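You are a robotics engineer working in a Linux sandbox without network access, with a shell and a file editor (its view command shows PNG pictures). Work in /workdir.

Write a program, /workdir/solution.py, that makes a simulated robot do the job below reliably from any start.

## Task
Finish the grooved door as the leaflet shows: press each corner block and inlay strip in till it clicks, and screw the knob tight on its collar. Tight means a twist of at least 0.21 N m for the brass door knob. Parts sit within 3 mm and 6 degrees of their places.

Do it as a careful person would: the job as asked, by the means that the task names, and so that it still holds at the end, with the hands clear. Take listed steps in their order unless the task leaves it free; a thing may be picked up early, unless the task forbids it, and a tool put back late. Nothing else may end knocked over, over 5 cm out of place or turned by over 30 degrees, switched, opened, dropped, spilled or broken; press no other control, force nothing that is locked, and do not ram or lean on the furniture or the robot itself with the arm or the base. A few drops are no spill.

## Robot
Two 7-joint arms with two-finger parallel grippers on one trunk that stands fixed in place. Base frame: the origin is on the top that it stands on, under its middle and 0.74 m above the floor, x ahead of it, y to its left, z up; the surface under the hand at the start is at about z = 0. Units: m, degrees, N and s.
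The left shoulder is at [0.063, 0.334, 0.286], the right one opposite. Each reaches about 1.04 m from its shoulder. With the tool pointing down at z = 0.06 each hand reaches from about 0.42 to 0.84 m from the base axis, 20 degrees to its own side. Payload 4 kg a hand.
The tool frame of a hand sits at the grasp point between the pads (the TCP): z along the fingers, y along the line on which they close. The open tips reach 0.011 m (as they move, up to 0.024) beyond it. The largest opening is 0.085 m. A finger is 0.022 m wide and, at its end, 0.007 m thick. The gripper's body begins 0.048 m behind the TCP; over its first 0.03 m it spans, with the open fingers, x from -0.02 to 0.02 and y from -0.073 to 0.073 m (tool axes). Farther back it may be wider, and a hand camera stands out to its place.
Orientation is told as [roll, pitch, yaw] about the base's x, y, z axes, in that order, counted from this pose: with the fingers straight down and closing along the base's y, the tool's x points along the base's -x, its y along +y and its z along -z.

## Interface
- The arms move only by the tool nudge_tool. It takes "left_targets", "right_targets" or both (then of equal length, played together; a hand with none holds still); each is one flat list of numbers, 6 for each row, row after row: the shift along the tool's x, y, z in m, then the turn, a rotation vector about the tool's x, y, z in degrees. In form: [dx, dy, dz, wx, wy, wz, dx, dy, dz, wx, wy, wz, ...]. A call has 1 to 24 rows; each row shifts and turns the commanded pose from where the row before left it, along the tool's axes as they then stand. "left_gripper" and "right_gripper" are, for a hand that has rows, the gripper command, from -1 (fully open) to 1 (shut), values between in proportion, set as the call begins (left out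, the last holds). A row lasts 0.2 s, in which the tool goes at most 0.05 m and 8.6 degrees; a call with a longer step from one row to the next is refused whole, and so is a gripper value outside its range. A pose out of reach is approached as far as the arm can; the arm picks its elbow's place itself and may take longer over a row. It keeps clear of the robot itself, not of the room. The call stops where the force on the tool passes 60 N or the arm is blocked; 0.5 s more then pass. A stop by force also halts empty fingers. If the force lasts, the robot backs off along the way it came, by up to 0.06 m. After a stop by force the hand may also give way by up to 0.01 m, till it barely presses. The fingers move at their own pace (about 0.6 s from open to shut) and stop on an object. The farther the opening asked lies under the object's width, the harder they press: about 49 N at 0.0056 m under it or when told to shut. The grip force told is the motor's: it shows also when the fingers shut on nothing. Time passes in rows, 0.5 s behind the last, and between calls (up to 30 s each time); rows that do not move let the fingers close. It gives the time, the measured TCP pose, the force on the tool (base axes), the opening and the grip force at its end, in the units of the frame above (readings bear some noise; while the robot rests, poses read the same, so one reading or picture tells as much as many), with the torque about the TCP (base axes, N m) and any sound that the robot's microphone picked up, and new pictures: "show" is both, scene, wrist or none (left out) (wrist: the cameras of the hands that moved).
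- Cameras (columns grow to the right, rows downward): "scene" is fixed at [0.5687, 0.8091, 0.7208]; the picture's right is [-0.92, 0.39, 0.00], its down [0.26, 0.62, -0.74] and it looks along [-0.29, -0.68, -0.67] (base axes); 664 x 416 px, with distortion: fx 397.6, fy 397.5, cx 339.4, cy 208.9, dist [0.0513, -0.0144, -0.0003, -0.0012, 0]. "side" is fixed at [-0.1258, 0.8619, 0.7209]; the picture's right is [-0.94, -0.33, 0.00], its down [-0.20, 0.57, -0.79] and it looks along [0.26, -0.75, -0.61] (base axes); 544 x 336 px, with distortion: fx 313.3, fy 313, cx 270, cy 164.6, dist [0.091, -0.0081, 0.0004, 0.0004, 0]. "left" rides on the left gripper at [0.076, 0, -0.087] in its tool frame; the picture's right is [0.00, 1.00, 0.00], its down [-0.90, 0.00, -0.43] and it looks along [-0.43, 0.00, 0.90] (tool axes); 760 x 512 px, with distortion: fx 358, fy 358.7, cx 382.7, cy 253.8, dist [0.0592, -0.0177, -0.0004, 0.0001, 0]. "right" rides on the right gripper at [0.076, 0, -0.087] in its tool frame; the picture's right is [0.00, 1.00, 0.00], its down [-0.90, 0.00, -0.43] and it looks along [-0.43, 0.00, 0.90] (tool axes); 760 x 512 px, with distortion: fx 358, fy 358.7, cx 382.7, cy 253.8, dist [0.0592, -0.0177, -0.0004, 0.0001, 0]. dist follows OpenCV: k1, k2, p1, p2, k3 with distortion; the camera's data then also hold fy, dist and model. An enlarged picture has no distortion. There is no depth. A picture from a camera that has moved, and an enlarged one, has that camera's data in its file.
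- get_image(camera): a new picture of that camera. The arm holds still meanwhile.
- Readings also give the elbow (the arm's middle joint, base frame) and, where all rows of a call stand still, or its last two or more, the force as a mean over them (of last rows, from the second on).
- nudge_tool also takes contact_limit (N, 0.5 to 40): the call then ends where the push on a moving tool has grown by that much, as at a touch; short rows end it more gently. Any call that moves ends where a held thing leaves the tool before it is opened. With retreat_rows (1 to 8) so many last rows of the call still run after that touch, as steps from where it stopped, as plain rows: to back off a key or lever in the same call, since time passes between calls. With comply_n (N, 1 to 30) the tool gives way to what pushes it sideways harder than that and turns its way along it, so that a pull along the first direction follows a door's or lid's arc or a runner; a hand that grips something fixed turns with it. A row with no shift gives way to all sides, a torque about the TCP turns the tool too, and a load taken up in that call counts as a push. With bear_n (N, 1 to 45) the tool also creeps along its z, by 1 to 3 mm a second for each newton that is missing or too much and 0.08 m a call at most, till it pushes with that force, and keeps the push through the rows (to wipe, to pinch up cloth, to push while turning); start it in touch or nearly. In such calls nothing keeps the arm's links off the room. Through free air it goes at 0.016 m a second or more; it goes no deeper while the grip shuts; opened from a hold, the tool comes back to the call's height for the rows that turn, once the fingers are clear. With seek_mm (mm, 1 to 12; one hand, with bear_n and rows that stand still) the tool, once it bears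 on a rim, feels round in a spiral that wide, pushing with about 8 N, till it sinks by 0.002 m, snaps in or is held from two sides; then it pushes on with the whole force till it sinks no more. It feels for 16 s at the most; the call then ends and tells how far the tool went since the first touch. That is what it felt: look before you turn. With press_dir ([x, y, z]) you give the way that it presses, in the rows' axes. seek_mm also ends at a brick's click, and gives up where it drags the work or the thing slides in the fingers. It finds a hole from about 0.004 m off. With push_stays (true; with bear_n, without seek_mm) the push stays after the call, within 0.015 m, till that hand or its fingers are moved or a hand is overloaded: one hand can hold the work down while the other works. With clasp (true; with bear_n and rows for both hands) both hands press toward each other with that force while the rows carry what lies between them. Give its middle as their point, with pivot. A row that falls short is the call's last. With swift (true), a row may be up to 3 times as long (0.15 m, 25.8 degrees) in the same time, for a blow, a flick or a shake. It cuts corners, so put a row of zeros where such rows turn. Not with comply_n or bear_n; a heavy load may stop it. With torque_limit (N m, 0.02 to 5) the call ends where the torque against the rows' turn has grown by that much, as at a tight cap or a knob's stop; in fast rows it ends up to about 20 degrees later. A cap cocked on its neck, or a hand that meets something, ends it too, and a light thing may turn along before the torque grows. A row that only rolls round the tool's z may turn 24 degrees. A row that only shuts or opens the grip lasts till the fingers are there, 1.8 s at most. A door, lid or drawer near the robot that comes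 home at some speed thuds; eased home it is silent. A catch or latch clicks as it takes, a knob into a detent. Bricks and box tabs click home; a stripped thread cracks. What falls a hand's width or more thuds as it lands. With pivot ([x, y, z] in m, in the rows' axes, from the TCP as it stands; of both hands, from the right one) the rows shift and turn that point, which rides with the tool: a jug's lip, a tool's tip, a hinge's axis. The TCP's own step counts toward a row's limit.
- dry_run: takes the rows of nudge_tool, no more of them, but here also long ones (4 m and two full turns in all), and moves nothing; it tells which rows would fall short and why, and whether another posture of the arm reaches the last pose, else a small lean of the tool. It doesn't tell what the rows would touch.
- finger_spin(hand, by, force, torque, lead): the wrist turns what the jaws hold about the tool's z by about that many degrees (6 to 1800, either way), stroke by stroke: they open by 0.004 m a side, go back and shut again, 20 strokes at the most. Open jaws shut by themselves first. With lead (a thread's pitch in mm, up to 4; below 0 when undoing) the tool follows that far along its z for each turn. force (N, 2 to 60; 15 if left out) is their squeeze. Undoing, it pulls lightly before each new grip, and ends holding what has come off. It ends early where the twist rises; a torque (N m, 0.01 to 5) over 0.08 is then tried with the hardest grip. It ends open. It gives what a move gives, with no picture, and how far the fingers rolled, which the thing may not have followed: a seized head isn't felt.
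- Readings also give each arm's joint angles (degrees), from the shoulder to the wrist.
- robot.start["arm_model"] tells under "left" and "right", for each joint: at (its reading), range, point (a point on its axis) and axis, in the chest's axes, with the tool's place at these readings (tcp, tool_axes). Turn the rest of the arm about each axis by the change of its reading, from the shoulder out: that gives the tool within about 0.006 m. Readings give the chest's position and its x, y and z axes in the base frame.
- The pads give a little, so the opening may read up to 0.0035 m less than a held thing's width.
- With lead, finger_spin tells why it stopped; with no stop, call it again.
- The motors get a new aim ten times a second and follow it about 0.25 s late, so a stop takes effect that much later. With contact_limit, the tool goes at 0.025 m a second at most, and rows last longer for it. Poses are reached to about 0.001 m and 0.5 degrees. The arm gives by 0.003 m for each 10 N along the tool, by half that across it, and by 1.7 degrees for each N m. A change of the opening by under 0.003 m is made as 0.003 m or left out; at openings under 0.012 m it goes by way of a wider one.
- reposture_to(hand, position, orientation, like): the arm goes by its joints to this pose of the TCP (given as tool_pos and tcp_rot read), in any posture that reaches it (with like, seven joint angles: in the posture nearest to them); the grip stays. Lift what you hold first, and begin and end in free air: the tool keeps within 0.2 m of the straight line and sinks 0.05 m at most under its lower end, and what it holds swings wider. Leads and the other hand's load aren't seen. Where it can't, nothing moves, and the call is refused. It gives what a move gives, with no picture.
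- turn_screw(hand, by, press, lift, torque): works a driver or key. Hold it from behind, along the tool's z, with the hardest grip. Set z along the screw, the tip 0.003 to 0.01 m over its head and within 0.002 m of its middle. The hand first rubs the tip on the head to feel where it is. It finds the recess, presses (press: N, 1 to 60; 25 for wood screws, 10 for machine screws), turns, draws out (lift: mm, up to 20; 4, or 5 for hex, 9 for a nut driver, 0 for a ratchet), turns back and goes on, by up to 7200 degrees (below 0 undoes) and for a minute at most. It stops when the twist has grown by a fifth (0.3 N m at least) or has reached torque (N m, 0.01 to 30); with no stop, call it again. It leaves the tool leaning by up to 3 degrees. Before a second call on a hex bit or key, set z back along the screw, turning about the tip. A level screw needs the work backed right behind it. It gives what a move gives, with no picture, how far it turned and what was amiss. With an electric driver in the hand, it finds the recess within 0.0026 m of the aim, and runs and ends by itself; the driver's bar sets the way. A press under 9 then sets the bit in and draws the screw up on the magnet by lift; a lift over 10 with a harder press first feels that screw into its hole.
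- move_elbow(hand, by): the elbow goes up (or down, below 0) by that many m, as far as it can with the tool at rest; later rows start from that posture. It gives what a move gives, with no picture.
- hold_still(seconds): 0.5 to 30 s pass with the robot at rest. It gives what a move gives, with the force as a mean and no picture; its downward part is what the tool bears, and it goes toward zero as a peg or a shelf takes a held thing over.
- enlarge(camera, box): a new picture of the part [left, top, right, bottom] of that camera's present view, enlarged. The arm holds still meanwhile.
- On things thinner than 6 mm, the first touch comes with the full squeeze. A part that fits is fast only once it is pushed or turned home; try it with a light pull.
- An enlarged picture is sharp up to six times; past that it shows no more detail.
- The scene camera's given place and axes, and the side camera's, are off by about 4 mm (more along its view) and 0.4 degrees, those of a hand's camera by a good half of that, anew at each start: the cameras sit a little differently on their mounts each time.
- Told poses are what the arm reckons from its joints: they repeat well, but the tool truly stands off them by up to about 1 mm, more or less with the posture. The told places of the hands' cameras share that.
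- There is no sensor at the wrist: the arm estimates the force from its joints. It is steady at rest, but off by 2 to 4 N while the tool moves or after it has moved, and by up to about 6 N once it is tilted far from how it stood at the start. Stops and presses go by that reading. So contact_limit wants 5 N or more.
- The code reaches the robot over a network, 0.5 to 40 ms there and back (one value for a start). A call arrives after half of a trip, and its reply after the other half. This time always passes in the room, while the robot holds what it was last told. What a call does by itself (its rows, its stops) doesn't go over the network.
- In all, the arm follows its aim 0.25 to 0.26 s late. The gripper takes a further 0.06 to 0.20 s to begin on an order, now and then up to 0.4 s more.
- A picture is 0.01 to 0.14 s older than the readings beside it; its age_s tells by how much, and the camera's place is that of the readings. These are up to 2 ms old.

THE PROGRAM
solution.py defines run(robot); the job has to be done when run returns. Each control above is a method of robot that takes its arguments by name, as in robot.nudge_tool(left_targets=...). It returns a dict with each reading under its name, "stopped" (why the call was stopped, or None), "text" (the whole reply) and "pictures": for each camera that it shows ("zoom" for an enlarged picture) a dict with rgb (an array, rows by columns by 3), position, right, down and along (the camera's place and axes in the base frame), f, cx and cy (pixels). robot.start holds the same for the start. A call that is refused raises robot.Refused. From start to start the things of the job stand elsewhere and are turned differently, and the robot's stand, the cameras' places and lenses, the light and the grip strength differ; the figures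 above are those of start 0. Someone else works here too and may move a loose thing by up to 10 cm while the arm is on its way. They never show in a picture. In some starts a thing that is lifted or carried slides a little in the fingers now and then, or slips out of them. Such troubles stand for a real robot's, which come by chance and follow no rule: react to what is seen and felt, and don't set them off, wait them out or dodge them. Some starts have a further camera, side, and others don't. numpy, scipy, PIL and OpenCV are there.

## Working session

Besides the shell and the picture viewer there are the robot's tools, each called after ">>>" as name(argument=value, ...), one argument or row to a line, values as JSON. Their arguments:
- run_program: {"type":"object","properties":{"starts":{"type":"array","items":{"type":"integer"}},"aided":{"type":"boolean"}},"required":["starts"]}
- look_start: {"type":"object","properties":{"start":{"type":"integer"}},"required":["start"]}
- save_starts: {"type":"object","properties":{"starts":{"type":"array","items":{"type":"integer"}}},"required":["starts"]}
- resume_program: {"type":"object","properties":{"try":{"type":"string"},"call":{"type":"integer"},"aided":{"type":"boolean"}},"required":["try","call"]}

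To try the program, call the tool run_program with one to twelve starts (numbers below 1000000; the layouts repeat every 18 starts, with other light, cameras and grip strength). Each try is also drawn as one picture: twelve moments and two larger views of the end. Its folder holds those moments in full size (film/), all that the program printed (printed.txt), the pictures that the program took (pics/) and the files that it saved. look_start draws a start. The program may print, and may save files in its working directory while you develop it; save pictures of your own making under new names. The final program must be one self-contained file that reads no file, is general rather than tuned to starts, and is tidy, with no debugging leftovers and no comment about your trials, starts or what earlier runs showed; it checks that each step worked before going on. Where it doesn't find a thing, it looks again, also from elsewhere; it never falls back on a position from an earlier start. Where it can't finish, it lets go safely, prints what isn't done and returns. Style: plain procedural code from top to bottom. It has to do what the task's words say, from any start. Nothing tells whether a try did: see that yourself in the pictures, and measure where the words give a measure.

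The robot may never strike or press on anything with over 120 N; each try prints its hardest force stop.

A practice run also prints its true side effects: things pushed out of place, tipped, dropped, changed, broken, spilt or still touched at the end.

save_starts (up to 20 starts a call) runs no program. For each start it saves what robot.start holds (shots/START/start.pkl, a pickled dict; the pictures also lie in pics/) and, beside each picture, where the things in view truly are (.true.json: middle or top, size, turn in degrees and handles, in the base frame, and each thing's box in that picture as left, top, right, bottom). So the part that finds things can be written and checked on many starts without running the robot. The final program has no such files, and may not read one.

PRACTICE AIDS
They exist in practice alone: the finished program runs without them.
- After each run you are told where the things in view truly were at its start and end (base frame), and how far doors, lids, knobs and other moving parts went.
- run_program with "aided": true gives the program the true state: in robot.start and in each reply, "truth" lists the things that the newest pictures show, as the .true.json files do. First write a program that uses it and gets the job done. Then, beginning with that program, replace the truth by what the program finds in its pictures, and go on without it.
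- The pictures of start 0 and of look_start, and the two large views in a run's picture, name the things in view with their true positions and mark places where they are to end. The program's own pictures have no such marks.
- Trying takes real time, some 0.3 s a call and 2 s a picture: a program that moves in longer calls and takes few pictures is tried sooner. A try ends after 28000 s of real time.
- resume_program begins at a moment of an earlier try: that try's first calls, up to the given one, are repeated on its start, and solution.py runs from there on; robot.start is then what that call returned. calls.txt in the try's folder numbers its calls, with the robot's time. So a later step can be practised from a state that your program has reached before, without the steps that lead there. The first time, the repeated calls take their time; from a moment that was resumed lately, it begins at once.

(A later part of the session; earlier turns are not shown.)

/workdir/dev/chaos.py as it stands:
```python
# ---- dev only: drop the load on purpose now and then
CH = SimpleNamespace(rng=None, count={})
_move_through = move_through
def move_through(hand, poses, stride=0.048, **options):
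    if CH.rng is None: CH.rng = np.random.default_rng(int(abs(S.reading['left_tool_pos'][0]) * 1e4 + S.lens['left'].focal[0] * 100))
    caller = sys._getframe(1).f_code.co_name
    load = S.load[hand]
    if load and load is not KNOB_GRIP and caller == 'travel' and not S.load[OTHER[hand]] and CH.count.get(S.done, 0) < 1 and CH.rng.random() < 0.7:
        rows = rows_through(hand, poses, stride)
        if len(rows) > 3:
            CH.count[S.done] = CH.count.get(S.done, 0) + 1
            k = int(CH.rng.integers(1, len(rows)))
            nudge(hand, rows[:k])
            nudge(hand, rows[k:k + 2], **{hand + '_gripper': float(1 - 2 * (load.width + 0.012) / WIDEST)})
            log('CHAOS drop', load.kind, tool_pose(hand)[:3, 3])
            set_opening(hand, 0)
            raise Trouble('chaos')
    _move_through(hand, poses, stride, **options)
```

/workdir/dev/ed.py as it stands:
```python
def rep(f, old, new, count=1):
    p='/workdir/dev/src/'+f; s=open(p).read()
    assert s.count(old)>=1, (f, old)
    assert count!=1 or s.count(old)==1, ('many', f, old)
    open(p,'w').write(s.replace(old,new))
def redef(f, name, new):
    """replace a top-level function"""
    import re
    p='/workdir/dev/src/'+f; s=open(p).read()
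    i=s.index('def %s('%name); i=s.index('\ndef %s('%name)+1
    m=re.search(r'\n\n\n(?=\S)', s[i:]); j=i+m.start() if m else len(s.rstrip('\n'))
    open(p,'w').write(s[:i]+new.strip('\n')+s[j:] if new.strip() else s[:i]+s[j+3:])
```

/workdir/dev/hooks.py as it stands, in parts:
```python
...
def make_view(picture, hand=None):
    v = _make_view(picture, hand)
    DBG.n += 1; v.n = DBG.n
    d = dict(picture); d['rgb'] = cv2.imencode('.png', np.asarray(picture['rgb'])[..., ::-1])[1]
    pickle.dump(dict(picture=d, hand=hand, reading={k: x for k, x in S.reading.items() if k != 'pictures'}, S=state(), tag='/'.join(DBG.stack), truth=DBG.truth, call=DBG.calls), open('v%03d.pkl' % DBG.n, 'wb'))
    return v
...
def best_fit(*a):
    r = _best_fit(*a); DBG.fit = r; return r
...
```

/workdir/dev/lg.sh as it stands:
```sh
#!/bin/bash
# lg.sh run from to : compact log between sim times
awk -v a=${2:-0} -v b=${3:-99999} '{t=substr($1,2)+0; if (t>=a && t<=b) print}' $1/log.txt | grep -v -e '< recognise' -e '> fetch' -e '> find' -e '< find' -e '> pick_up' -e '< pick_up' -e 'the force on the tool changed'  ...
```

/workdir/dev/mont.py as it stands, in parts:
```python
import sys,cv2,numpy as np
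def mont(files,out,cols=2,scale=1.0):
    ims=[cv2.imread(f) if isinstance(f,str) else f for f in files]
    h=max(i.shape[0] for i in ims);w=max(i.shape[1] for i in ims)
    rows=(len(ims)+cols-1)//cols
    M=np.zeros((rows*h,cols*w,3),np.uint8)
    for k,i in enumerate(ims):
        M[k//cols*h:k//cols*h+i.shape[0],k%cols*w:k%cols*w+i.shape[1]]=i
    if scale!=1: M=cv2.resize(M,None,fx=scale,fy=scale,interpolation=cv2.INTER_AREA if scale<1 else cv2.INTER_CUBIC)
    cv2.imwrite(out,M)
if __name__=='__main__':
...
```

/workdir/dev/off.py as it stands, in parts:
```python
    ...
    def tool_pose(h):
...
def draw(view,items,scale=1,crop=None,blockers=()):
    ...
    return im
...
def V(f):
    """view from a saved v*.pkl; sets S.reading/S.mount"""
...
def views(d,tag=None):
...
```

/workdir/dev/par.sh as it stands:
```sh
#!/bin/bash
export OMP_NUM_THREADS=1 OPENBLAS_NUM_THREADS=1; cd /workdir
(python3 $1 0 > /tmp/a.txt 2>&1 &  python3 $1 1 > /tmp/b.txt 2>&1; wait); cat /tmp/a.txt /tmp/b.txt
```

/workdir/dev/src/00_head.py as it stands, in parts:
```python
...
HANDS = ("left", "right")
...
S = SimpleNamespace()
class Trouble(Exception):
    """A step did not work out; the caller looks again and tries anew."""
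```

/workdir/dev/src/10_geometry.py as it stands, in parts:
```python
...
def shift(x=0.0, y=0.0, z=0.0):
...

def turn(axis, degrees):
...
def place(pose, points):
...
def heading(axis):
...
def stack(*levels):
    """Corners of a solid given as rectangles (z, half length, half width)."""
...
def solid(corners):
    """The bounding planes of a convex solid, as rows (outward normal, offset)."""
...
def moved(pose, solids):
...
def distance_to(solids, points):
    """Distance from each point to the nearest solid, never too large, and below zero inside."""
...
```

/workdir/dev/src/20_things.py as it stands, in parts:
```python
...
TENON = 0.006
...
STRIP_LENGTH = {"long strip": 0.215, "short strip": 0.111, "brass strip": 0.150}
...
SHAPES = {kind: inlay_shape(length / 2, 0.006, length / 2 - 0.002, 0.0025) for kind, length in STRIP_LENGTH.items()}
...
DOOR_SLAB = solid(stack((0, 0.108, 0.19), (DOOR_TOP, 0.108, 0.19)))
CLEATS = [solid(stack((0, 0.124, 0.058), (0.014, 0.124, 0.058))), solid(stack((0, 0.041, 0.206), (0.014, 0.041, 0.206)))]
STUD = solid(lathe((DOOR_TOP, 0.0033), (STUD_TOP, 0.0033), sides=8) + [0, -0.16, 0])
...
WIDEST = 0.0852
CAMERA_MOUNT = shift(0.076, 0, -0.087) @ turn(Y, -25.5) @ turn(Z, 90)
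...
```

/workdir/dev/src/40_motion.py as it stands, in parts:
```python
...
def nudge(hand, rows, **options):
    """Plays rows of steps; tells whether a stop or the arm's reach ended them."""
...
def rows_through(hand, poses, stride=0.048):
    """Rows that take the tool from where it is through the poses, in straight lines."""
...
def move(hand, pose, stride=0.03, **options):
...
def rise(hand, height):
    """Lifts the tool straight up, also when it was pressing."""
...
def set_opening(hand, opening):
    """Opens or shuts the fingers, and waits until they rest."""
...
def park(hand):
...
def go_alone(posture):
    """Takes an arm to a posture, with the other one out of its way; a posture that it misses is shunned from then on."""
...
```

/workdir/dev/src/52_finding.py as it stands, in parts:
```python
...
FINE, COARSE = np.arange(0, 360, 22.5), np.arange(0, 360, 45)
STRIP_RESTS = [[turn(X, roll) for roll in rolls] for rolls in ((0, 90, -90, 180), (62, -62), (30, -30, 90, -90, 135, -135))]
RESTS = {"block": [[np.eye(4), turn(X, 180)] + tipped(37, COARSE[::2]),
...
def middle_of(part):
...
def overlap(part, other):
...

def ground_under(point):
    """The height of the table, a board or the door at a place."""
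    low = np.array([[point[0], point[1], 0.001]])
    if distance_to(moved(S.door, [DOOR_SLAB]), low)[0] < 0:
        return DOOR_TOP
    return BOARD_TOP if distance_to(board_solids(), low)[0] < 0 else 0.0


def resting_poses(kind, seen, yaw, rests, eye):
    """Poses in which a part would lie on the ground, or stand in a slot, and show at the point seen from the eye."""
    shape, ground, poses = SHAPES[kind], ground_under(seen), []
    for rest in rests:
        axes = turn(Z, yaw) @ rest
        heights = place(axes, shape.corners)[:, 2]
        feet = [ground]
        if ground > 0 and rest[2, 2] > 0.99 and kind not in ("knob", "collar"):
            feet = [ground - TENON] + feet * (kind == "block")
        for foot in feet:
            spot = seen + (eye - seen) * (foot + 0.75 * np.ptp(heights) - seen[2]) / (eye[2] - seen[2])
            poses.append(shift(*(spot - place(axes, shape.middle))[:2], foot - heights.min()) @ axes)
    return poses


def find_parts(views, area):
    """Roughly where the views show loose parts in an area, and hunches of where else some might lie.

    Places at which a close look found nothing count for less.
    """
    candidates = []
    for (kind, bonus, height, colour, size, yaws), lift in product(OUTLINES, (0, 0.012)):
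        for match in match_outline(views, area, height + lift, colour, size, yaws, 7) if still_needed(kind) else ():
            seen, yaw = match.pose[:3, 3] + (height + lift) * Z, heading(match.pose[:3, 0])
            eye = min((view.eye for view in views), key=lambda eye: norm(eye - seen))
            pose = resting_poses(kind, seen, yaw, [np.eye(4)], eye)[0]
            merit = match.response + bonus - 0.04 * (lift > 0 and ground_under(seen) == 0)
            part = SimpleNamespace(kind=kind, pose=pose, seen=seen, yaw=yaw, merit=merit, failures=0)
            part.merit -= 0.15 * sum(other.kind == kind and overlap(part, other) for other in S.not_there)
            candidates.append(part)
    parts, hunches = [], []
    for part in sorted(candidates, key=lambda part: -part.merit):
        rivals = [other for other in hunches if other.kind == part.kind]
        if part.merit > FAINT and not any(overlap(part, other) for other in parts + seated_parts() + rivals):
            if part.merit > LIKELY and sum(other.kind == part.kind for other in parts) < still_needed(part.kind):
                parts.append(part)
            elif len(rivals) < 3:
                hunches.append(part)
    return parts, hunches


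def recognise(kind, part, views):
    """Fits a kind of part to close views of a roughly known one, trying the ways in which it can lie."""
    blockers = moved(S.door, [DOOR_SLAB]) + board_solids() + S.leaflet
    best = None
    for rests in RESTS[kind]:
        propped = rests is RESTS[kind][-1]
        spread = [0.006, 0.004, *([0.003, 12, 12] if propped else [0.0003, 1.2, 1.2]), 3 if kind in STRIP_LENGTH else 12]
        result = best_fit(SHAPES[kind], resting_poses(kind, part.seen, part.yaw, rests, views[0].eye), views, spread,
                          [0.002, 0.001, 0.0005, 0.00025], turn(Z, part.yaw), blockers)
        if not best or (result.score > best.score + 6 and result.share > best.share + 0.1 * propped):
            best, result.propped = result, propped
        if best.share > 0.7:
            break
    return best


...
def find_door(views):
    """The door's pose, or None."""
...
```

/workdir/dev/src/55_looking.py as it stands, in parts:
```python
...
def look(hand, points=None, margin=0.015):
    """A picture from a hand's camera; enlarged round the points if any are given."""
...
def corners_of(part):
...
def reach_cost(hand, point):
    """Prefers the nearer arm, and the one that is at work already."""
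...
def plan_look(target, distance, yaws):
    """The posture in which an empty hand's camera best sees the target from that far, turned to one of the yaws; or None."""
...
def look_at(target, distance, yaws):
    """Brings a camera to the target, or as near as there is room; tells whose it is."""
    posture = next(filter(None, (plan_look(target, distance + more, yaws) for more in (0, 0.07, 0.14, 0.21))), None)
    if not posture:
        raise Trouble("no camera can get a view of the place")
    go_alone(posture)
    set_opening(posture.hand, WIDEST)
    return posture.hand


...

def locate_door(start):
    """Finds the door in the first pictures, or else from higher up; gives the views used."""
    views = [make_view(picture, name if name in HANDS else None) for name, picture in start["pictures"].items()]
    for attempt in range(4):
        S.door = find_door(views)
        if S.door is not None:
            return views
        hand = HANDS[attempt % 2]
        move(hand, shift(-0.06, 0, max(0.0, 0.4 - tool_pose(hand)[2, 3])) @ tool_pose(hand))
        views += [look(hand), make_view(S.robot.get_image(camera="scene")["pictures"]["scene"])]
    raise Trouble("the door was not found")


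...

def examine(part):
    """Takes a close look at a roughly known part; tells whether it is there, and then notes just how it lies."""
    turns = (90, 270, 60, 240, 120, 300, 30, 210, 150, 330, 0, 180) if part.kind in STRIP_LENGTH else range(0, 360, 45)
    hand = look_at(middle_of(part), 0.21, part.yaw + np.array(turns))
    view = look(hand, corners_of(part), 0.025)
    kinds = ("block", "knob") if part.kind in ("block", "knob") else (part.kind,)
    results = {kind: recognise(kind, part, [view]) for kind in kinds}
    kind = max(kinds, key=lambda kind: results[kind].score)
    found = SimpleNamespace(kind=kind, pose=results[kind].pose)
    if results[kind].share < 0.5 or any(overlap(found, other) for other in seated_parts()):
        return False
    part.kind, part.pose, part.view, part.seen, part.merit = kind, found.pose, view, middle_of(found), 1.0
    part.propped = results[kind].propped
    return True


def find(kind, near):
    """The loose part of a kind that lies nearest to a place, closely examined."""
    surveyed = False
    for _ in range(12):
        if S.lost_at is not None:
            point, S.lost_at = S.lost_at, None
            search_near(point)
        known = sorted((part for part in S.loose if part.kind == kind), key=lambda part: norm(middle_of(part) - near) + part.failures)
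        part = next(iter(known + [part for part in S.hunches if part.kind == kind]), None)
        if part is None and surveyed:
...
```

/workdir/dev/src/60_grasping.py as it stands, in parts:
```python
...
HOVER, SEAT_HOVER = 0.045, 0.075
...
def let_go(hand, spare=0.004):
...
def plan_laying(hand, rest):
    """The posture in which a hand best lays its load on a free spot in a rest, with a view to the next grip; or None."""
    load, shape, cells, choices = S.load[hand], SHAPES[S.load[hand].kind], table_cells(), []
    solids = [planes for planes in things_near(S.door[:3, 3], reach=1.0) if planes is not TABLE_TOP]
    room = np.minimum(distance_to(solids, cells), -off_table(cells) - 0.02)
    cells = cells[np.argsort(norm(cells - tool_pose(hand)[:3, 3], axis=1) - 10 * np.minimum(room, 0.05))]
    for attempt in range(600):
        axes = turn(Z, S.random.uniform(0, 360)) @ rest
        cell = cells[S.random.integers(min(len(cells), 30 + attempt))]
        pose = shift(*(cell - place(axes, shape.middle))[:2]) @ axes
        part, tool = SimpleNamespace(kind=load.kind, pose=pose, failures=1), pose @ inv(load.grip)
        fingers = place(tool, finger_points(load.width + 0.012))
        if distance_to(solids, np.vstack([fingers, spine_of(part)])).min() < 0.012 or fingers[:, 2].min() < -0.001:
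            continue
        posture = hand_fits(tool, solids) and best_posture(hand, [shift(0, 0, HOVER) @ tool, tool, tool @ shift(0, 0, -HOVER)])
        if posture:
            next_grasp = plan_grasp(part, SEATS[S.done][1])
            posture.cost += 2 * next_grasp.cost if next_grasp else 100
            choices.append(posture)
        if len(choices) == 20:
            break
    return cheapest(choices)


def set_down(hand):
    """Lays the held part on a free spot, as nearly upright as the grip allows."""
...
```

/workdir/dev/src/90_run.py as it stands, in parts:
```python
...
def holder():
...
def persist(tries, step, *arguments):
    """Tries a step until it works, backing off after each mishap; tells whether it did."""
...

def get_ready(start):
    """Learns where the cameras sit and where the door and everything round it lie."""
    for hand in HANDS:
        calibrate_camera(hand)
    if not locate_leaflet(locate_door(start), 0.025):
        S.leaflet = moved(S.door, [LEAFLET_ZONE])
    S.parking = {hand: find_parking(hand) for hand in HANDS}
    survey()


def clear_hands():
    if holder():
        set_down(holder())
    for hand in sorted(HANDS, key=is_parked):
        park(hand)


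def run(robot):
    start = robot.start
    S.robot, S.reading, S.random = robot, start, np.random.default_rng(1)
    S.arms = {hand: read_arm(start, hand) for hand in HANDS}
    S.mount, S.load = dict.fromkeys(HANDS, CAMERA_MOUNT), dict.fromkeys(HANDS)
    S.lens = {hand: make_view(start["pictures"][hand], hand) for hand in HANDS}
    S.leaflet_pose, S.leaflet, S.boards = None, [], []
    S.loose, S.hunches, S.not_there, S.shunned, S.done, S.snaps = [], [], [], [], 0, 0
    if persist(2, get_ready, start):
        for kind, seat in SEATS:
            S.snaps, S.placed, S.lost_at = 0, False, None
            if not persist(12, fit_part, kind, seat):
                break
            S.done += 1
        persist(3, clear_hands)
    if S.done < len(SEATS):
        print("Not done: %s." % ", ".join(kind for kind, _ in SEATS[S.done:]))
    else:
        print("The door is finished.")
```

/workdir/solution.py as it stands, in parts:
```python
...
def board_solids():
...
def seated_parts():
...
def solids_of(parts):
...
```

```bash
cd /workdir; W=200 dev/lg.sh runs/017_start52 1620 1900 | grep -v take_posture | head -90; cat > dev/t6.py <<'EOF'
exec(open('/workdir/dev/off.py').read())
ims=[]
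for n in (218,220,222,224,226,228):
    v=V('runs/017_start52/v%03d.pkl'%n)
    ims.append(cv2.resize(draw(v,[]),(760,512)))
cv2.imwrite('dev/m.png',np.vstack([np.hstack(ims[:2]),np.hstack(ims[2:4]),np.hstack(ims[4:6])]))
EOF
python3 dev/t6.py
```

```text
[1622 #1233] < see_load -> P([ 318.4 -124.4 164.8]|[53.6 -0.4 35.3]) grip change [ 0.07 0.93 -0.81 -0.68 0.52 0.27] share 0.88 n 72 v214 
[1631 #1237] ! nudge_tool: ['heard: thud']
[1631 #1237] CHAOS drop short strip [ 0.298 -0.1172 0.1646]
[1632 #1238] X move_through TROUBLE chaos
[1632 #1238] > back_off
[1634 #1239] > fit_part short strip P([ 0. 120. 12.]|[0. 0. 0.])
[1634 #1239] > search_near [ 0.298 -0.1172 0.1646]
[1642 #1246] < examine -> True {short strip P([269.1 -91.2 8.3]|[93.2 2.1 52.3]) } v217 
[1642 #1246] < plan_grasp -> None
[1642 #1246] > drag
[1655 #1249] < feel_towards -> 0.0167 P([ 268.3 -108.2 52.8]|[180. 40.1 51.9]) F[1.8, 1.9, 1.6] w0.0 
[1661 #1253] < examine -> True {short strip P([268.5 -91.2 6.3]|[91.7 0.2 51.1]) } v218 
[1661 #1253] < plan_grasp -> None
[1661 #1253] > drag
[1672 #1256] < feel_towards -> 0.0188 P([ 262.8 -117.1 53.4]|[-179.8 -19.9 -83.3]) F[0.3, 0.5, 0.8] w0.0 
[1677 #1260] < examine -> True {short strip P([269. -91.4 6.2]|[91.5 0.1 51.1]) } v219 
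[1677 #1260] < plan_grasp -> None
[1677 #1260] > drag
[1685 #1263] < feel_towards -> 0.0188 P([ 262.3 -117.5 53.3]|[179.8 -20.2 -82.9]) F[0.0, -0.1, 0.9] w0.0 
[1690 #1267] < examine -> True {short strip P([267.7 -90.1 8.7]|[104.4 -2.2 50.6]) } v220 
[1690 #1267] < plan_grasp -> None
[1690 #1267] > drag
[1708 #1270] < feel_towards -> 0.0169 P([ 259.2 -114.3 51.6]|[179.8 -19.9 -83. ]) F[0.0, -0.4, 1.1] w0.0 
[1713 #1274] < examine -> True {short strip P([269. -91.5 6.2]|[91.5 0.1 51.2]) } v221 
[1713 #1274] < plan_grasp -> None
[1713 #1274] > drag
[1725 #1277] < feel_towards -> 0.0176 P([ 267.9 -119.5 51.2]|[179.9 39.9 -37.9]) F[2.1, -1.1, 2.6] w0.0 
[1730 #1281] < examine -> True {short strip P([268.6 -91.2 9. ]|[103.8 -3. 51.3]) } v222 
[1730 #1281] < plan_grasp -> None
[1730 #1281] > drag
[1747 #1284] < feel_towards -> 0.0170 P([ 260.3 -115.1 51.8]|[179.8 -19.8 -83. ]) F[-0.1, 1.1, 1.4] w0.0 
[1752 #1288] < examine -> True {short strip P([269.7 -92.1 6.2]|[91.6 0.3 52.1]) } v223 
[1752 #1288] < plan_grasp -> None
[1752 #1288] > drag
[1762 #1291] < feel_towards -> 0.0165 P([ 254.4 -126.9 50.3]|[180. 40.2 52. ]) F[0.7, 0.4, 2.9] w0.0 
[1768 #1295] < examine -> True {short strip P([268.2 -91.5 8.8]|[104.2 -3. 51.5]) } v224 
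[1768 #1295] < plan_grasp -> None
[1768 #1295] > drag
[1786 #1298] < feel_towards -> 0.0168 P([ 259.8 -115.8 51.3]|[180. -20.3 -83. ]) F[-1.0, -0.4, 0.7] w0.0 
[1792 #1302] < examine -> False {short strip P([268.2 -91.5 8.8]|[104.2 -3. 51.5]) } v225 
[1792 #1302] > search_near [ 0.2743 -0.0962 0.0068]
[1799 #1308] < examine -> True {short strip P([270. -92.4 6.2]|[91.5 0.3 52.5]) } v228 
[1799 #1308] < plan_grasp -> None
[1799 #1308] > drag
[1816 #1311] < feel_towards -> 0.0164 P([ 254.1 -127.5 50.2]|[-179.9 40.2 52.2]) F[0.3, 1.4, 2.5] w0.0 
[1822 #1315] < examine -> True {short strip P([268.8 -92.1 8.8]|[104.2 -3.5 51.7]) } v229 
[1822 #1315] < plan_grasp -> None
[1822 #1315] > drag
[1840 #1318] < feel_towards -> 0.0173 P([ 260.4 -116.7 51.6]|[180. -20.1 -82.9]) F[0.3, -0.1, 0.9] w0.0 
[1845 #1322] < examine -> True {short strip P([279.2 -99.4 -0. ]|[ 1.1 -0.1 52.9]) } v230 
[1845 #1322] < plan_grasp -> {hand=right joints=[ 48. 43. 0. 101. 2. 66. 4.] cost=6.6732 gap=0.0519 load={short strip grip=P([39.3 0. 16.8]|[180. 30. 0.])} opening=0.0160}
[1850 #1325] X pick_up TROUBLE the short strip is no longer where it was
[1850 #1325] > back_off
[1853 #1327] > fit_part short strip P([ 0. 120. 12.]|[0. 0. 0.])
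[1858 #1330] < examine -> True {short strip P([271.1 -92.6 10.1]|[92.9 0.6 53.2]) } v232 
[1858 #1330] < plan_grasp -> None
[1858 #1330] > drag
[1866 #1333] < feel_towards -> 0.0124 P([ 250. -132.5 51. ]|[180. 20.1 -38.1]) F[-0.3, -1.0, 2.8] w0.0 
[1870 #1337] < examine -> True {short strip P([271.3 -93.7 9.6]|[92.7 0.3 53.3]) } v233 
[1870 #1337] < plan_grasp -> None
[1870 #1337] > drag
[1885 #1340] < feel_towards -> 0.0156 P([ 270.8 -112.3 52.4]|[180. 39.8 51.8]) F[0.4, 0.8, 2.3] w0.0 
[1891 #1344] < examine -> True {short strip P([269.2 -92.9 9.1]|[104. -4.1 52.1]) } v234 
[1891 #1344] < plan_grasp -> None
[1891 #1344] > drag
```

View /workdir/dev/m.png

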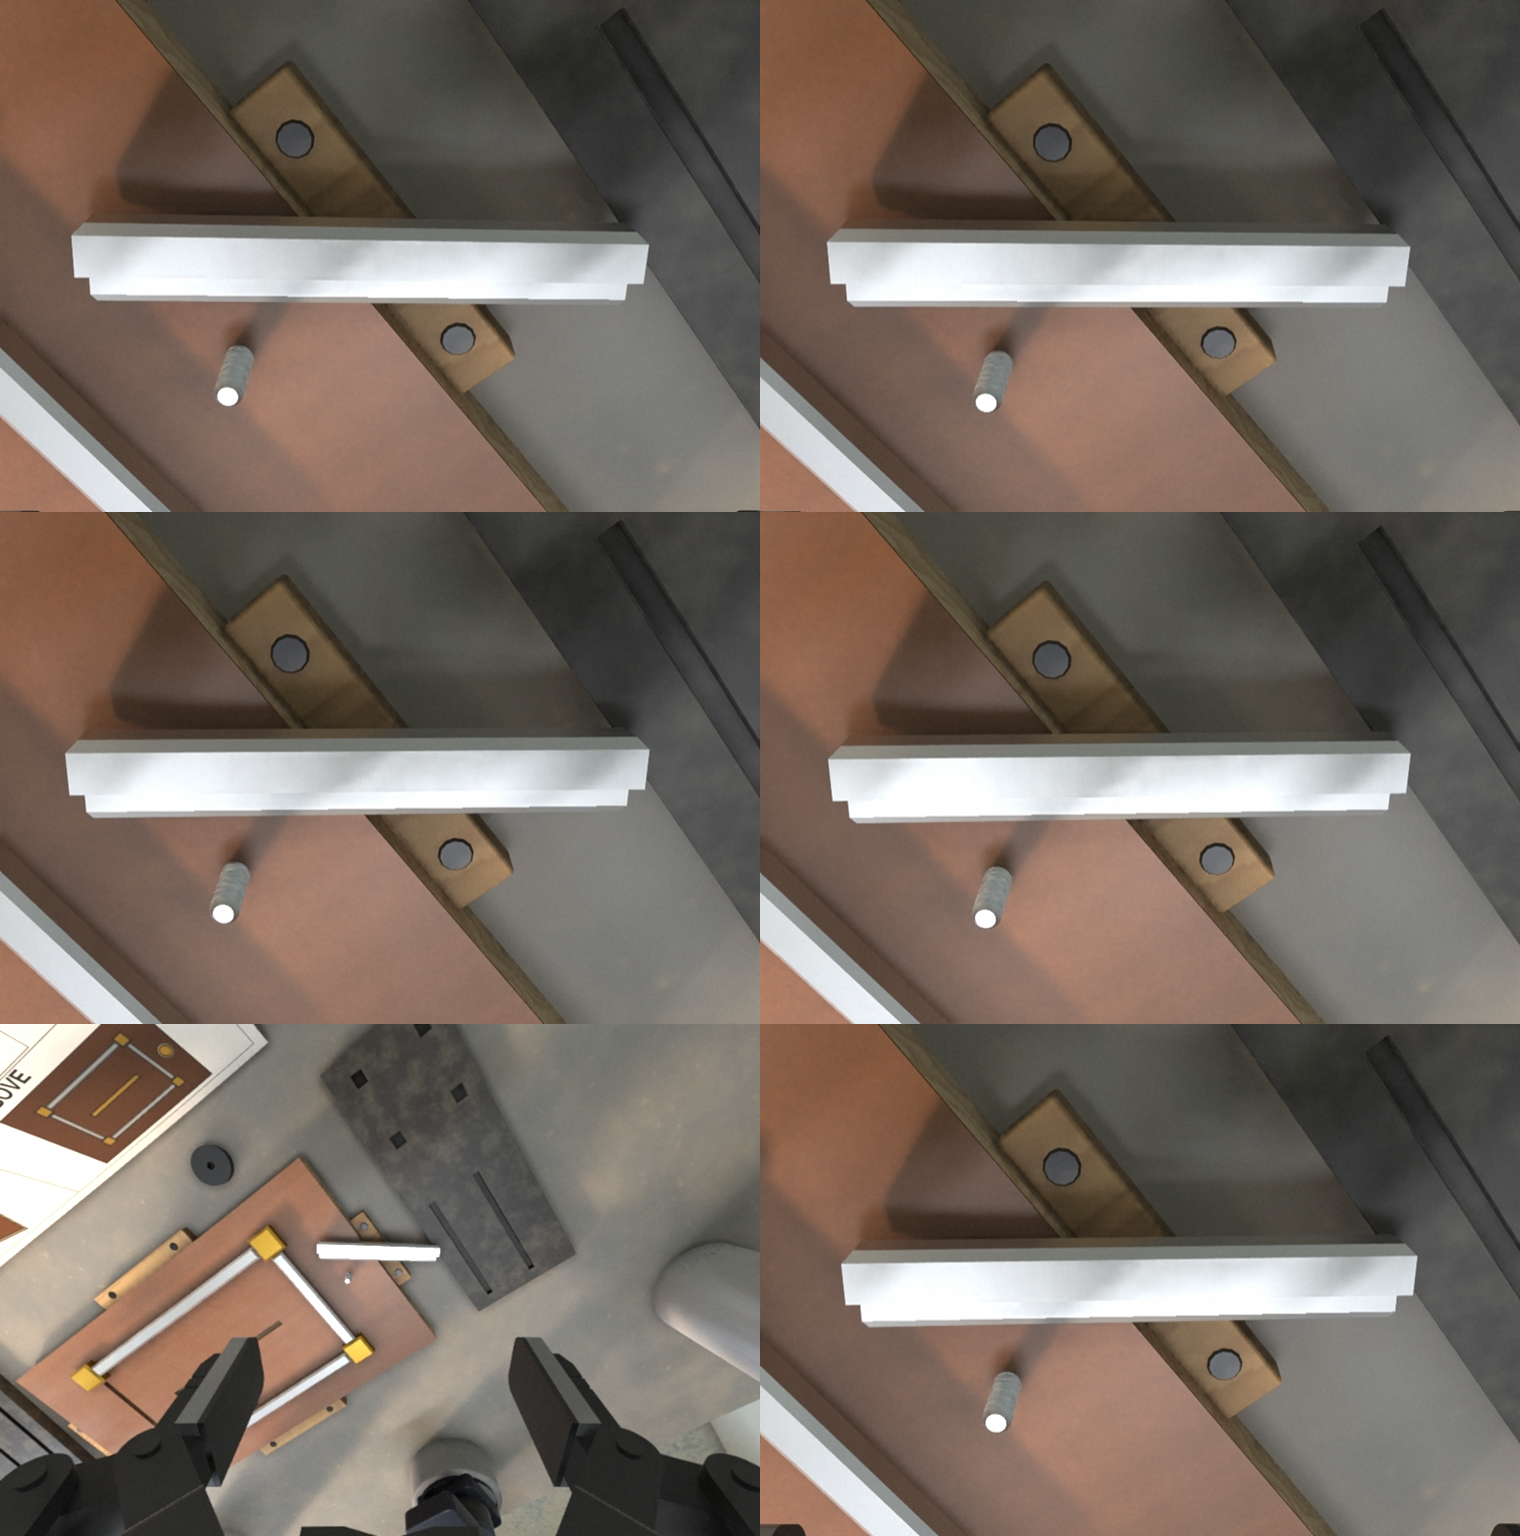

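```bash
cd /workdir
cat > /tmp/e1.py <<'EOF'
exec(open('/workdir/dev/ed.py').read())
redef('52_finding.py','ground_under','''
def ground_under(points):
    """The heights of the table, or of the boards or the door with all that is fixed to it, at some places."""
    places, heights = np.atleast_2d(points)[:, :2], 0.0
    for planes in moved(S.door, [DOOR_SLAB, STUD] + CLEATS) + board_solids() + solids_of(seated_parts()):
        upward = planes[planes[:, 2] > 0.1]
        top = (-(places @ upward[:, :2].T + upward[:, 3]) / upward[:, 2]).min(1)
        heights = np.maximum(heights, top * (distance_to([planes], np.c_[places, top]) < 1e-6))
    return heights.round(4)


def bridge(kind, middle, yaw):
    """The height under the middle and the pitch of a part that lies across the highest ground on both sides of it."""
    along = np.linspace(0.05, 0.5, 20) * STRIP_LENGTH.get(kind, 0.03)
    behind, ahead = (ground_under(middle + side * np.outer(along, turn(Z, yaw)[:3, 0])) for side in (-1, 1))
    slopes = (ahead - behind[:, None]) / (along + along[:, None])
    heights = ahead - slopes * along
    return heights.max(), -np.degrees(np.arctan(slopes.flat[heights.argmax()]))
''')
redef('52_finding.py','resting_poses','''
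def resting_poses(kind, seen, yaw, rests, eye, propped=False):
    """Poses in which a part would lie on the ground, or stand in a slot, and show at the point seen from the eye."""
    shape, poses = SHAPES[kind], []
    ground, pitch = bridge(kind, seen, yaw) if propped and kind in STRIP_LENGTH else (ground_under(seen)[0], 0)
    for rest in rests:
        axes, heights = turn(Z, yaw) @ turn(Y, pitch) @ rest, place(rest, shape.corners)[:, 2]
        feet = [ground]
        if ground > 0 and rest[2, 2] > 0.99 and kind not in ("knob", "collar"):
            feet = [ground - TENON] + feet * (kind == "block")
        for foot in feet:
            spot = seen + (eye - seen) * (foot + 0.75 * np.ptp(heights) - seen[2]) / (eye[2] - seen[2])
            poses.append(shift(*(spot - place(axes, shape.middle))[:2], foot - heights.min()) @ axes)
    return poses
''')
rep('52_finding.py','(lift > 0 and ground_under(seen) == 0)','(lift > 0 and ground_under(seen)[0] == 0)')
rep('52_finding.py','''(30, -30, 90, -90, 135, -135))]''','''(30, -30, 60, -60, 90, -90, 135, -135, 180))]''')
rep('52_finding.py','''        spread = [0.006, 0.004, *([0.003, 12, 12] if propped else [0.0003, 1.2, 1.2]), 3 if kind in STRIP_LENGTH else 12]
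        result = best_fit(SHAPES[kind], resting_poses(kind, part.seen, part.yaw, rests, views[0].eye), views, spread,
                          [0.002, 0.001, 0.0005, 0.00025], turn(Z, part.yaw), blockers)
''','''        raised = [0.003 * len(views), 12, 12] if propped else [0.0003, 1.2, 1.2]
        result = best_fit(SHAPES[kind], resting_poses(kind, part.seen, part.yaw, rests, views[0].eye, propped), views,
                          [0.006, 0.004, *raised, 3 if kind in STRIP_LENGTH else 12],
                          [0.002, 0.001, 0.0005, 0.0005 if views[1:] else 0.00025], turn(Z, part.yaw), blockers)
''')
EOF
python3 /tmp/e1.py; cat dev/trec.py; cat > dev/t6.py <<'EOF'
exec(open('/workdir/dev/off.py').read())
def P(x): return '%s %s'%((x[:3,3]*1e3).round(1),Rotation.from_matrix(x[:3,:3]).as_euler('xyz',degrees=True).round(1))
for ns in ((217,),(218,),(220,),(228,),(228,226),(228,227),(225,226),(230,231)):
    vs=[V('runs/017_start52/v%03d.pkl'%n) for n in ns]
    part=SimpleNamespace(kind='short strip',seen=np.array([0.2743,-0.0962,0.0068]),yaw=52)
    t=time.time(); r=recognise('short strip',part,vs); f=SimpleNamespace(kind='short strip',pose=r.pose)
    print(ns,P(r.pose),middle_of(f),'share %.2f score %.0f'%(r.share,r.score),r.propped,bridge('short strip',part.seen,52),'%.1f'%(time.time()-t))
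print([ (t['name'],t['centre'],t.get('tilt'),t.get('turn')) for t in vs[0].truth if 'short in' in t['name']])
EOF
python3 dev/t6.py
```

```text
exec(open('/workdir/dev/off.py').read())
half=int(sys.argv[1]); only=sys.argv[2:] 
if not os.path.exists('/tmp/exlist.pkl'):
    lst=[]; seen=set()
    for d in sorted(glob.glob('runs/01[26-9]_start*')+glob.glob('runs/0[2-9]?_start*')):
        for f in sorted(glob.glob(d+'/v*.pkl')):
            x=L(f)
            if not x['tag'].endswith('examine') or not x['truth']: continue
            v=V(f); ts=[t for t in v.truth if KIND[t['name']] in SHAPES]
            if not ts: continue
            dist=lambda t: norm(project(v,np.array([t['centre']]))[0][0]-np.array(v.rgb.shape[1::-1])/2)
            t=min(ts,key=dist)
            key=(d,t['name'],tuple(np.round(np.array(t['centre'][:2])/0.02)),t['tilt']//10)
            if dist(t)>130 or key in seen or hidden(v.blockers,np.array([t['centre']]),v.eye,0.008)[0]: continue
            seen.add(key); lst.append((f,t))
    pickle.dump(lst,open('/tmp/exlist.pkl','wb'))
lst=L('/tmp/exlist.pkl'); bad=0; n=0; t0=time.time()
for i,(f,t) in enumerate(lst):
    kind=KIND[t['name']]
    if i%2!=half or (only and kind.split()[-1] not in only): continue
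    odd=t['tilt'] not in (0,37) and kind not in STRIP_LENGTH
    v=V(f); rng=np.random.default_rng(i)
    for rep in range(4 if odd else 1):
        yaw=t['yaw']+(90 if t['size'][1]>t['size'][0]*2 else 0)
        part=SimpleNamespace(kind=kind,seen=np.array(t['centre'])+[*rng.normal(0,0.003 if odd else 0.002,2),0.003],yaw=yaw+rng.normal(0,1.2 if kind in STRIP_LENGTH else 5)+(rng.uniform(0,90) if odd else 0))
        r=recognise(kind,part,[v]); e=(place(r.pose,SHAPES[kind].middle)-t['centre'])*1e3; tilt=lean(r.pose[:3,2])
        if kind=='collar': tilt=min(tilt,180-tilt); t['tilt']=min(t['tilt'],180-t['tilt'])
        ok=np.abs(e).max()<2.2 and abs(tilt-t['tilt'])<5 and r.share>0.5; n+=1; bad+=not ok
        if not ok: print(f[5:],kind,'tilt',t['tilt'],'->%.0f'%tilt,e.round(1),'share %.2f'%r.share)
print('n',n,'bad',bad,'%.0fs'%(time.time()-t0))
(217,) [275.2 -91.5  24.2] [95.3 -5.1 50. ] [ 0.2814 -0.0966  0.0235] share 0.81 score 57 True (np.float64(0.016276923076923078), np.float64(-11.896662199742574)) 0.4
(218,) [275.3 -91.5  24.2] [95.4 -5.1 49.5] [ 0.2814 -0.0966  0.0235] share 0.83 score 59 True (np.float64(0.016276923076923078), np.float64(-11.896662199742574)) 0.4
(220,) [275.4 -91.6  24.5] [95.2 -5.4 49.4] [ 0.2815 -0.0967  0.0237] share 0.83 score 59 True (np.float64(0.016276923076923078), np.float64(-11.896662199742574)) 0.4
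(228,) [276.4 -93.   24.3] [94.9 -5.5 50.8] [ 0.2826 -0.098   0.0236] share 0.82 score 58 True (np.float64(0.016276923076923078), np.float64(-11.896662199742574)) 0.5
(228, 226) [276.3 -93.3  24.7] [95.6 -6.5 50.5] [ 0.2825 -0.0983  0.024 ] share 0.61 score 71 True (np.float64(0.016276923076923078), np.float64(-11.896662199742574)) 0.7
(228, 227) [275.5 -92.6  20.1] [91.2 -1.4 52.1] [ 0.2818 -0.0975  0.0199] share 0.53 score 49 False (np.float64(0.016276923076923078), np.float64(-11.896662199742574)) 0.6
(225, 226) [276.5 -93.2  24.8] [95.8 -7.1 50.3] [ 0.2827 -0.0983  0.024 ] share 0.62 score 72 True (np.float64(0.016276923076923078), np.float64(-11.896662199742574)) 0.7
(230, 231) [276.7 -93.1  24.3] [94.7 -4.8 51.3] [ 0.283  -0.098   0.0236] share 0.90 score 156 True (np.float64(0.016276923076923078), np.float64(-11.896662199742574)) 0.7
[('short inlay strip', [0.28, -0.02, 0.02], 0, None), ('short inlay strip', [0.283, -0.098, 0.023], 94, None)]
```

```bash
cd /workdir; cat > /tmp/e1.py <<'EOF'
exec(open('/workdir/dev/ed.py').read())
rep('52_finding.py','''            best, result.propped = result, propped
''','''            best, result.kind, result.propped = result, kind, propped
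''')
redef('55_looking.py','examine','''
def examine(part):
    """Takes a close look at a roughly known part; tells whether it is there, and then notes just how it lies.

    A part that is propped up, or has given trouble before, is looked at from the other side as well.
    """
    def identify(views):
        kinds = ("block", "knob") if part.kind in ("block", "knob") else (part.kind,)
        return max((recognise(kind, part, views) for kind in kinds), key=lambda result: result.score)

    turns = (90, 270, 60, 240, 120, 300, 30, 210, 150, 330, 0, 180) if part.kind in STRIP_LENGTH else range(0, 360, 45)
    view = look(look_at(middle_of(part), 0.21, part.yaw + np.array(turns)), corners_of(part), 0.025)
    found = identify([view])
    if found.share > 0.35 and (found.propped or part.failures > 1):
        part.seen = middle_of(found)
        opposite = plan_look(part.seen, 0.21, heading(view.tool[:3, 0]) + np.array([0, 20, -20, 45, -45, 90, -90]))
        if opposite:
            both = identify([view, look(take_view(opposite), corners_of(found), 0.025)])
            found = both if both.share > 0.5 else found
    if found.share < 0.5 or any(overlap(found, other) for other in seated_parts()):
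        return False
    part.kind, part.pose, part.propped = found.kind, found.pose, found.propped
    part.view, part.seen, part.merit = view, middle_of(found), 1.0
    return True
''')
redef('55_looking.py','look_at','''
def take_view(posture):
    """Takes a camera to its post, with the fingers out of its sight; tells whose it is."""
    go_alone(posture)
    set_opening(posture.hand, WIDEST)
    return posture.hand


def look_at(target, distance, yaws):
    """Brings a camera to the target, or as near as there is room; tells whose it is."""
    posture = next(filter(None, (plan_look(target, distance + more, yaws) for more in (0, 0.07, 0.14, 0.21))), None)
    if not posture:
        raise Trouble("no camera can get a view of the place")
    return take_view(posture)
''')
rep('55_looking.py','''            go_alone(posture)
            set_opening(posture.hand, WIDEST)
            if S.mount[posture.hand] is CAMERA_MOUNT:
''','''            if S.mount[take_view(posture)] is CAMERA_MOUNT:
''')
EOF
python3 /tmp/e1.py; dev/par.sh dev/trec.py
```

```text
n 122 bad 0 54s
016_start40/v390.pkl block tilt 0 ->1 [ 1.2 -1.2 10.2] share 0.58
n 122 bad 1 81s
```

```bash
cd /workdir; cat > /tmp/e1.py <<'EOF'
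exec(open('/workdir/dev/ed.py').read())
redef('52_finding.py','ground_under','''
def ground_under(points, more=()):
    """The heights of the table, the boards, the door, its cleats or more solids at some places."""
    places, heights = np.atleast_2d(points)[:, :2], 0.0
    for planes in moved(S.door, [DOOR_SLAB] + CLEATS) + board_solids() + list(more):
        upward = planes[planes[:, 2] > 0.1]
        top = (-(places @ upward[:, :2].T + upward[:, 3]) / upward[:, 2]).min(1)
        heights = np.maximum(heights, top * (distance_to([planes], np.c_[places, top]) < 1e-6))
    return heights


''')
redef('52_finding.py','bridge','''
def bridge(kind, middle, yaw):
    """The height under the middle and the pitch of a strip that lies across the highest things on both sides of it."""
    along, fixed = np.linspace(0.05, 0.5, 20) * STRIP_LENGTH[kind], solids_of(seated_parts()) + moved(S.door, [STUD])
    behind, ahead = (ground_under(middle + side * np.outer(along, turn(Z, yaw)[:3, 0]), fixed) for side in (-1, 1))
    slopes = (ahead - behind[:, None]) / (along + along[:, None])
    heights = ahead - slopes * along
    return heights.max(), -np.degrees(np.arctan(slopes.flat[heights.argmax()]))
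''')
rep('20_things.py','''CLEATS = [solid(stack((0, 0.124, 0.058), (0.014, 0.124, 0.058))), solid(stack((0, 0.041, 0.206), (0.014, 0.041, 0.206)))]''',
'''CLEATS = [solid(stack((0, hx, hy), (0.013, hx, hy))) for hx, hy in ((0.124, 0.058), (0.041, 0.206))]''')
EOF
python3 /tmp/e1.py; dev/par.sh dev/trec.py; python3 dev/t6.py; grep -n "ground_under" dev/src/*.py
```

```text
n 122 bad 0 42s
n 122 bad 0 68s
(217,) [275.2 -91.5  24.3] [95.2 -5.2 50. ] [ 0.2814 -0.0966  0.0235] share 0.81 score 57 True (np.float64(0.015846153846153843), np.float64(-14.753334603526975)) 0.4
(218,) [275.3 -91.5  24.2] [95.4 -5.2 49.5] [ 0.2814 -0.0966  0.0235] share 0.83 score 59 True (np.float64(0.015846153846153843), np.float64(-14.753334603526975)) 0.4
(220,) [275.4 -91.6  24.5] [95.2 -5.4 49.4] [ 0.2815 -0.0967  0.0237] share 0.83 score 59 True (np.float64(0.015846153846153843), np.float64(-14.753334603526975)) 0.4
(228,) [276.4 -93.   24.3] [94.9 -5.6 50.8] [ 0.2826 -0.098   0.0236] share 0.82 score 58 True (np.float64(0.015846153846153843), np.float64(-14.753334603526975)) 0.3
(228, 226) [276.4 -93.3  24.8] [95.6 -6.6 50.5] [ 0.2826 -0.0983  0.024 ] share 0.61 score 70 True (np.float64(0.015846153846153843), np.float64(-14.753334603526975)) 0.6
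(228, 227) [275.1 -92.6  19.2] [91.2 -0.9 52.2] [ 0.2815 -0.0975  0.019 ] share 0.54 score 52 False (np.float64(0.015846153846153843), np.float64(-14.753334603526975)) 0.6
(225, 226) [276.6 -93.2  24.8] [95.7 -7.1 50.3] [ 0.2827 -0.0982  0.024 ] share 0.61 score 70 True (np.float64(0.015846153846153843), np.float64(-14.753334603526975)) 0.6
(230, 231) [276.7 -93.1  24.2] [94.4 -4.9 51.3] [ 0.283  -0.098   0.0236] share 0.90 score 156 True (np.float64(0.015846153846153843), np.float64(-14.753334603526975)) 0.8
[('short inlay strip', [0.28, -0.02, 0.02], 0, None), ('short inlay strip', [0.283, -0.098, 0.023], 94, None)]
dev/src/52_finding.py:56:def ground_under(points, more=()):
dev/src/52_finding.py:69:    behind, ahead = (ground_under(middle + side * np.outer(along, turn(Z, yaw)[:3, 0]), fixed) for side in (-1, 1))
dev/src/52_finding.py:78:    ground, pitch = bridge(kind, seen, yaw) if propped and kind in STRIP_LENGTH else (ground_under(seen)[0], 0)
dev/src/52_finding.py:101:            merit = match.response + bonus - 0.04 * (lift > 0 and ground_under(seen)[0] == 0)
```

```bash
cd /workdir; cat > /tmp/e1.py <<'EOF'
exec(open('/workdir/dev/ed.py').read())
rep('60_grasping.py','''            posture.cost += 2 * next_grasp.cost if next_grasp else 100
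''','''            posture.cost += reach_cost(hand, cell) + (2 * next_grasp.cost if next_grasp else 100)
''')
redef('55_looking.py','locate_door','''
def locate_door():
    """Finds the door in pictures of all cameras, if need be from higher up; gives the views used."""
    views = []
    for attempt in range(4):
        if attempt:
            hand = HANDS[attempt % 2]
            move(hand, shift(-0.06, 0, max(0.0, 0.4 - tool_pose(hand)[2, 3])) @ tool_pose(hand))
        views += [look(name) if name in HANDS else make_view(S.robot.get_image(camera=name)["pictures"][name])
                  for name in S.robot.start["pictures"]]
        S.door = find_door(views)
        if S.door is not None:
            return views
    raise Trouble("the door was not found")
''')
rep('90_run.py','def get_ready(start):','def get_ready():')
rep('90_run.py','locate_door(start)','locate_door()')
rep('90_run.py','persist(2, get_ready, start)','persist(2, get_ready)')
redef('90_run.py','clear_hands','''
def lay_aside():
    if holder():
        set_down(holder())


def lower_and_let_go(hand):
    """Puts the held part down on whatever lies under it."""
    nudge(hand, rows_through(hand, [shift(0, 0, -tool_pose(hand)[2, 3]) @ tool_pose(hand)], 0.005), contact_limit=6)
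    let_go(hand)
    rise(hand, HOVER)


def clear_hands():
    for hand in sorted(HANDS, key=is_parked):
        park(hand)
''')
rep('90_run.py','''        persist(3, clear_hands)
''','''        if not persist(2, lay_aside) and holder():
            persist(1, lower_and_let_go, holder())
        persist(3, clear_hands)
''')
EOF
python3 /tmp/e1.py; dev/par.sh dev/tchain.py; dev/build.sh dev dev/chaos.py
```

```text
start58 block [ 0.14 -0.11]  [180 r sl45 off135 c14.1] [90 r sl15 off105 c12.0] [90 r sl45 off45 c10.5] [0 r sl0 off0 c1.8] ok 13s
start58 block [0.14 0.19]  [90 l sl45 off45 c9.2] [0 r sl0 off0 c2.2] ok 4s
start58 block [ 0.51 -0.16]  [180 l sl45 off135 c14.1] [90 l sl45 off45 c8.7] [0 l sl0 off0 c2.1] ok 15s
start58 block [0.61 0.34]  [90 l sl15 off75 c14.1] [90 l sl45 off45 c9.0] [0 l sl0 off0 c2.1] ok 9s
start58 knob [ 0.09 -0.11]  [180 r sl45 off135 c12.9] [180 r sl45 off135 c13.0] [180 r sl45 off135 c12.9] [90 l sl47 off45 c7.2] ok 26s
start58 knob [0.51 0.37]  [90 l sl45 off45 c4.1] ok 0s
start58 knob [ 0.01 -0.09]  [180 l sl45 off135 c13.3] [180 l sl45 off135 c12.7] [90 r sl45 off45 c3.5] ok 24s
start58 knob [-0.01  0.11]  [90 r sl15 off75 c12.2] [90 r sl45 off45 c3.7] ok 3s
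start58 collar [ 0.51 -0.21]  [0 r sl0 off0 c1.7] ok 0s
start61 block [-0.01 -0.09]  [180 l sl45 off135 c17.1] [90 r sl45 off45 c9.5] [0 r sl15 off15 c2.5] ok 7s
start61 block [ 0.01 -0.14]  [90 l sl0 off90 c12.4] [90 l sl45 off45 c9.4] [0 l sl0 off0 c2.2] ok 5s
start61 block [0.41 0.02]  [180 r sl45 off135 c14.1] [90 r sl45 off45 c9.3] [0 r sl15 off15 c2.5] ok 10s
start61 block [0.49 0.04]  [90 r sl15 off75 c12.4] [90 r sl45 off45 c9.1] [0 r sl15 off15 c2.5] ok 7s
start61 knob [-0.06 -0.19]  [180 l sl45 off135 c13.3] [180 l sl45 off135 c12.9] [180 l sl45 off135 c12.9] [180 l sl45 off135 c12.9] [90 r sl45 off45 c3.8] ok 17s
start61 knob [0.41 0.04]  [90 r sl45 off45 c3.8] ok 0s
start61 knob [-0.11 -0.06]  [180 l sl45 off135 c14.2] [90 r sl45 off45 c3.8] ok 3s
start61 knob [-0.11 -0.36]  [90 r sl45 off45 c5.9] ok 0s
start61 collar [ 0.42 -0.51]  [0 r sl30 off30 c3.0] ok 1s
start52 block [0.09 0.24]  [180 l sl45 off135 c14.0] [90 l sl45 off45 c9.5] [0 l sl15 off15 c3.2] ok 6s
start52 block [ 0.11 -0.14]  [90 r sl45 off45 c11.0] [0 r sl0 off0 c1.6] ok 3s
start52 block [0.41 0.49]  [180 l sl45 off135 c14.2] [90 l sl45 off45 c9.4] [0 l sl15 off15 c3.2] ok 7s
start52 block [0.54 0.36]  [90 l sl15 off75 c12.3] [90 l sl45 off45 c9.4] [0 l sl15 off15 c3.2] ok 5s
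start52 knob [ 0.04 -0.16]  [180 l sl45 off135 c14.8] [90 l sl45 off45 c4.3] ok 7s
start52 knob [ 0.44 -0.29]  [90 r sl45 off45 c3.5] ok 0s
start52 knob [-0.04 -0.09]  [180 l sl45 off135 c14.9] [180 l sl45 off135 c12.8] [180 l sl45 off135 c12.8] [90 l sl45 off45 c4.1] ok 19s
start52 knob [-0.06  0.11]  [90 l sl49 off45 c11.6] ok 0s
start52 collar [0.39 0.49]  [0 l sl0 off0 c1.5] ok 0s
start63 block [ 0.16 -0.13]  [180 r sl45 off135 c13.6] [90 r sl45 off45 c9.1] [0 r sl0 off0 c1.7] ok 13s
start63 block [0.17 0.19]  [90 r sl45 off45 c9.1] [0 r sl0 off0 c1.8] ok 5s
start63 block [0.52 0.39]  [180 l sl45 off135 c14.4] [90 l sl45 off45 c9.4] [0 l sl15 off15 c2.6] ok 7s
start63 block [0.59 0.44]  [90 l sl0 off90 c12.2] [90 l sl45 off45 c9.5] [0 l sl15 off15 c2.7] ok 5s
start63 knob [ 0.11 -0.11]  [180 r sl45 off135 c12.5] [90 r sl45 off45 c3.8] ok 15s
start63 knob [0.52 0.41]  [90 l sl45 off45 c5.2] ok 0s
start63 knob [0.02 0.19]  [180 r sl45 off135 c12.8] [90 l sl47 off45 c4.3] ok 11s
start63 knob [-0.01  0.19]  [90 r sl15 off105 c12.4] [90 l sl45 off45 c4.2] ok 6s
start63 collar [ 0.51 -0.21]  [0 r sl0 off0 c1.1] ok 0s
2093 solution.py
```

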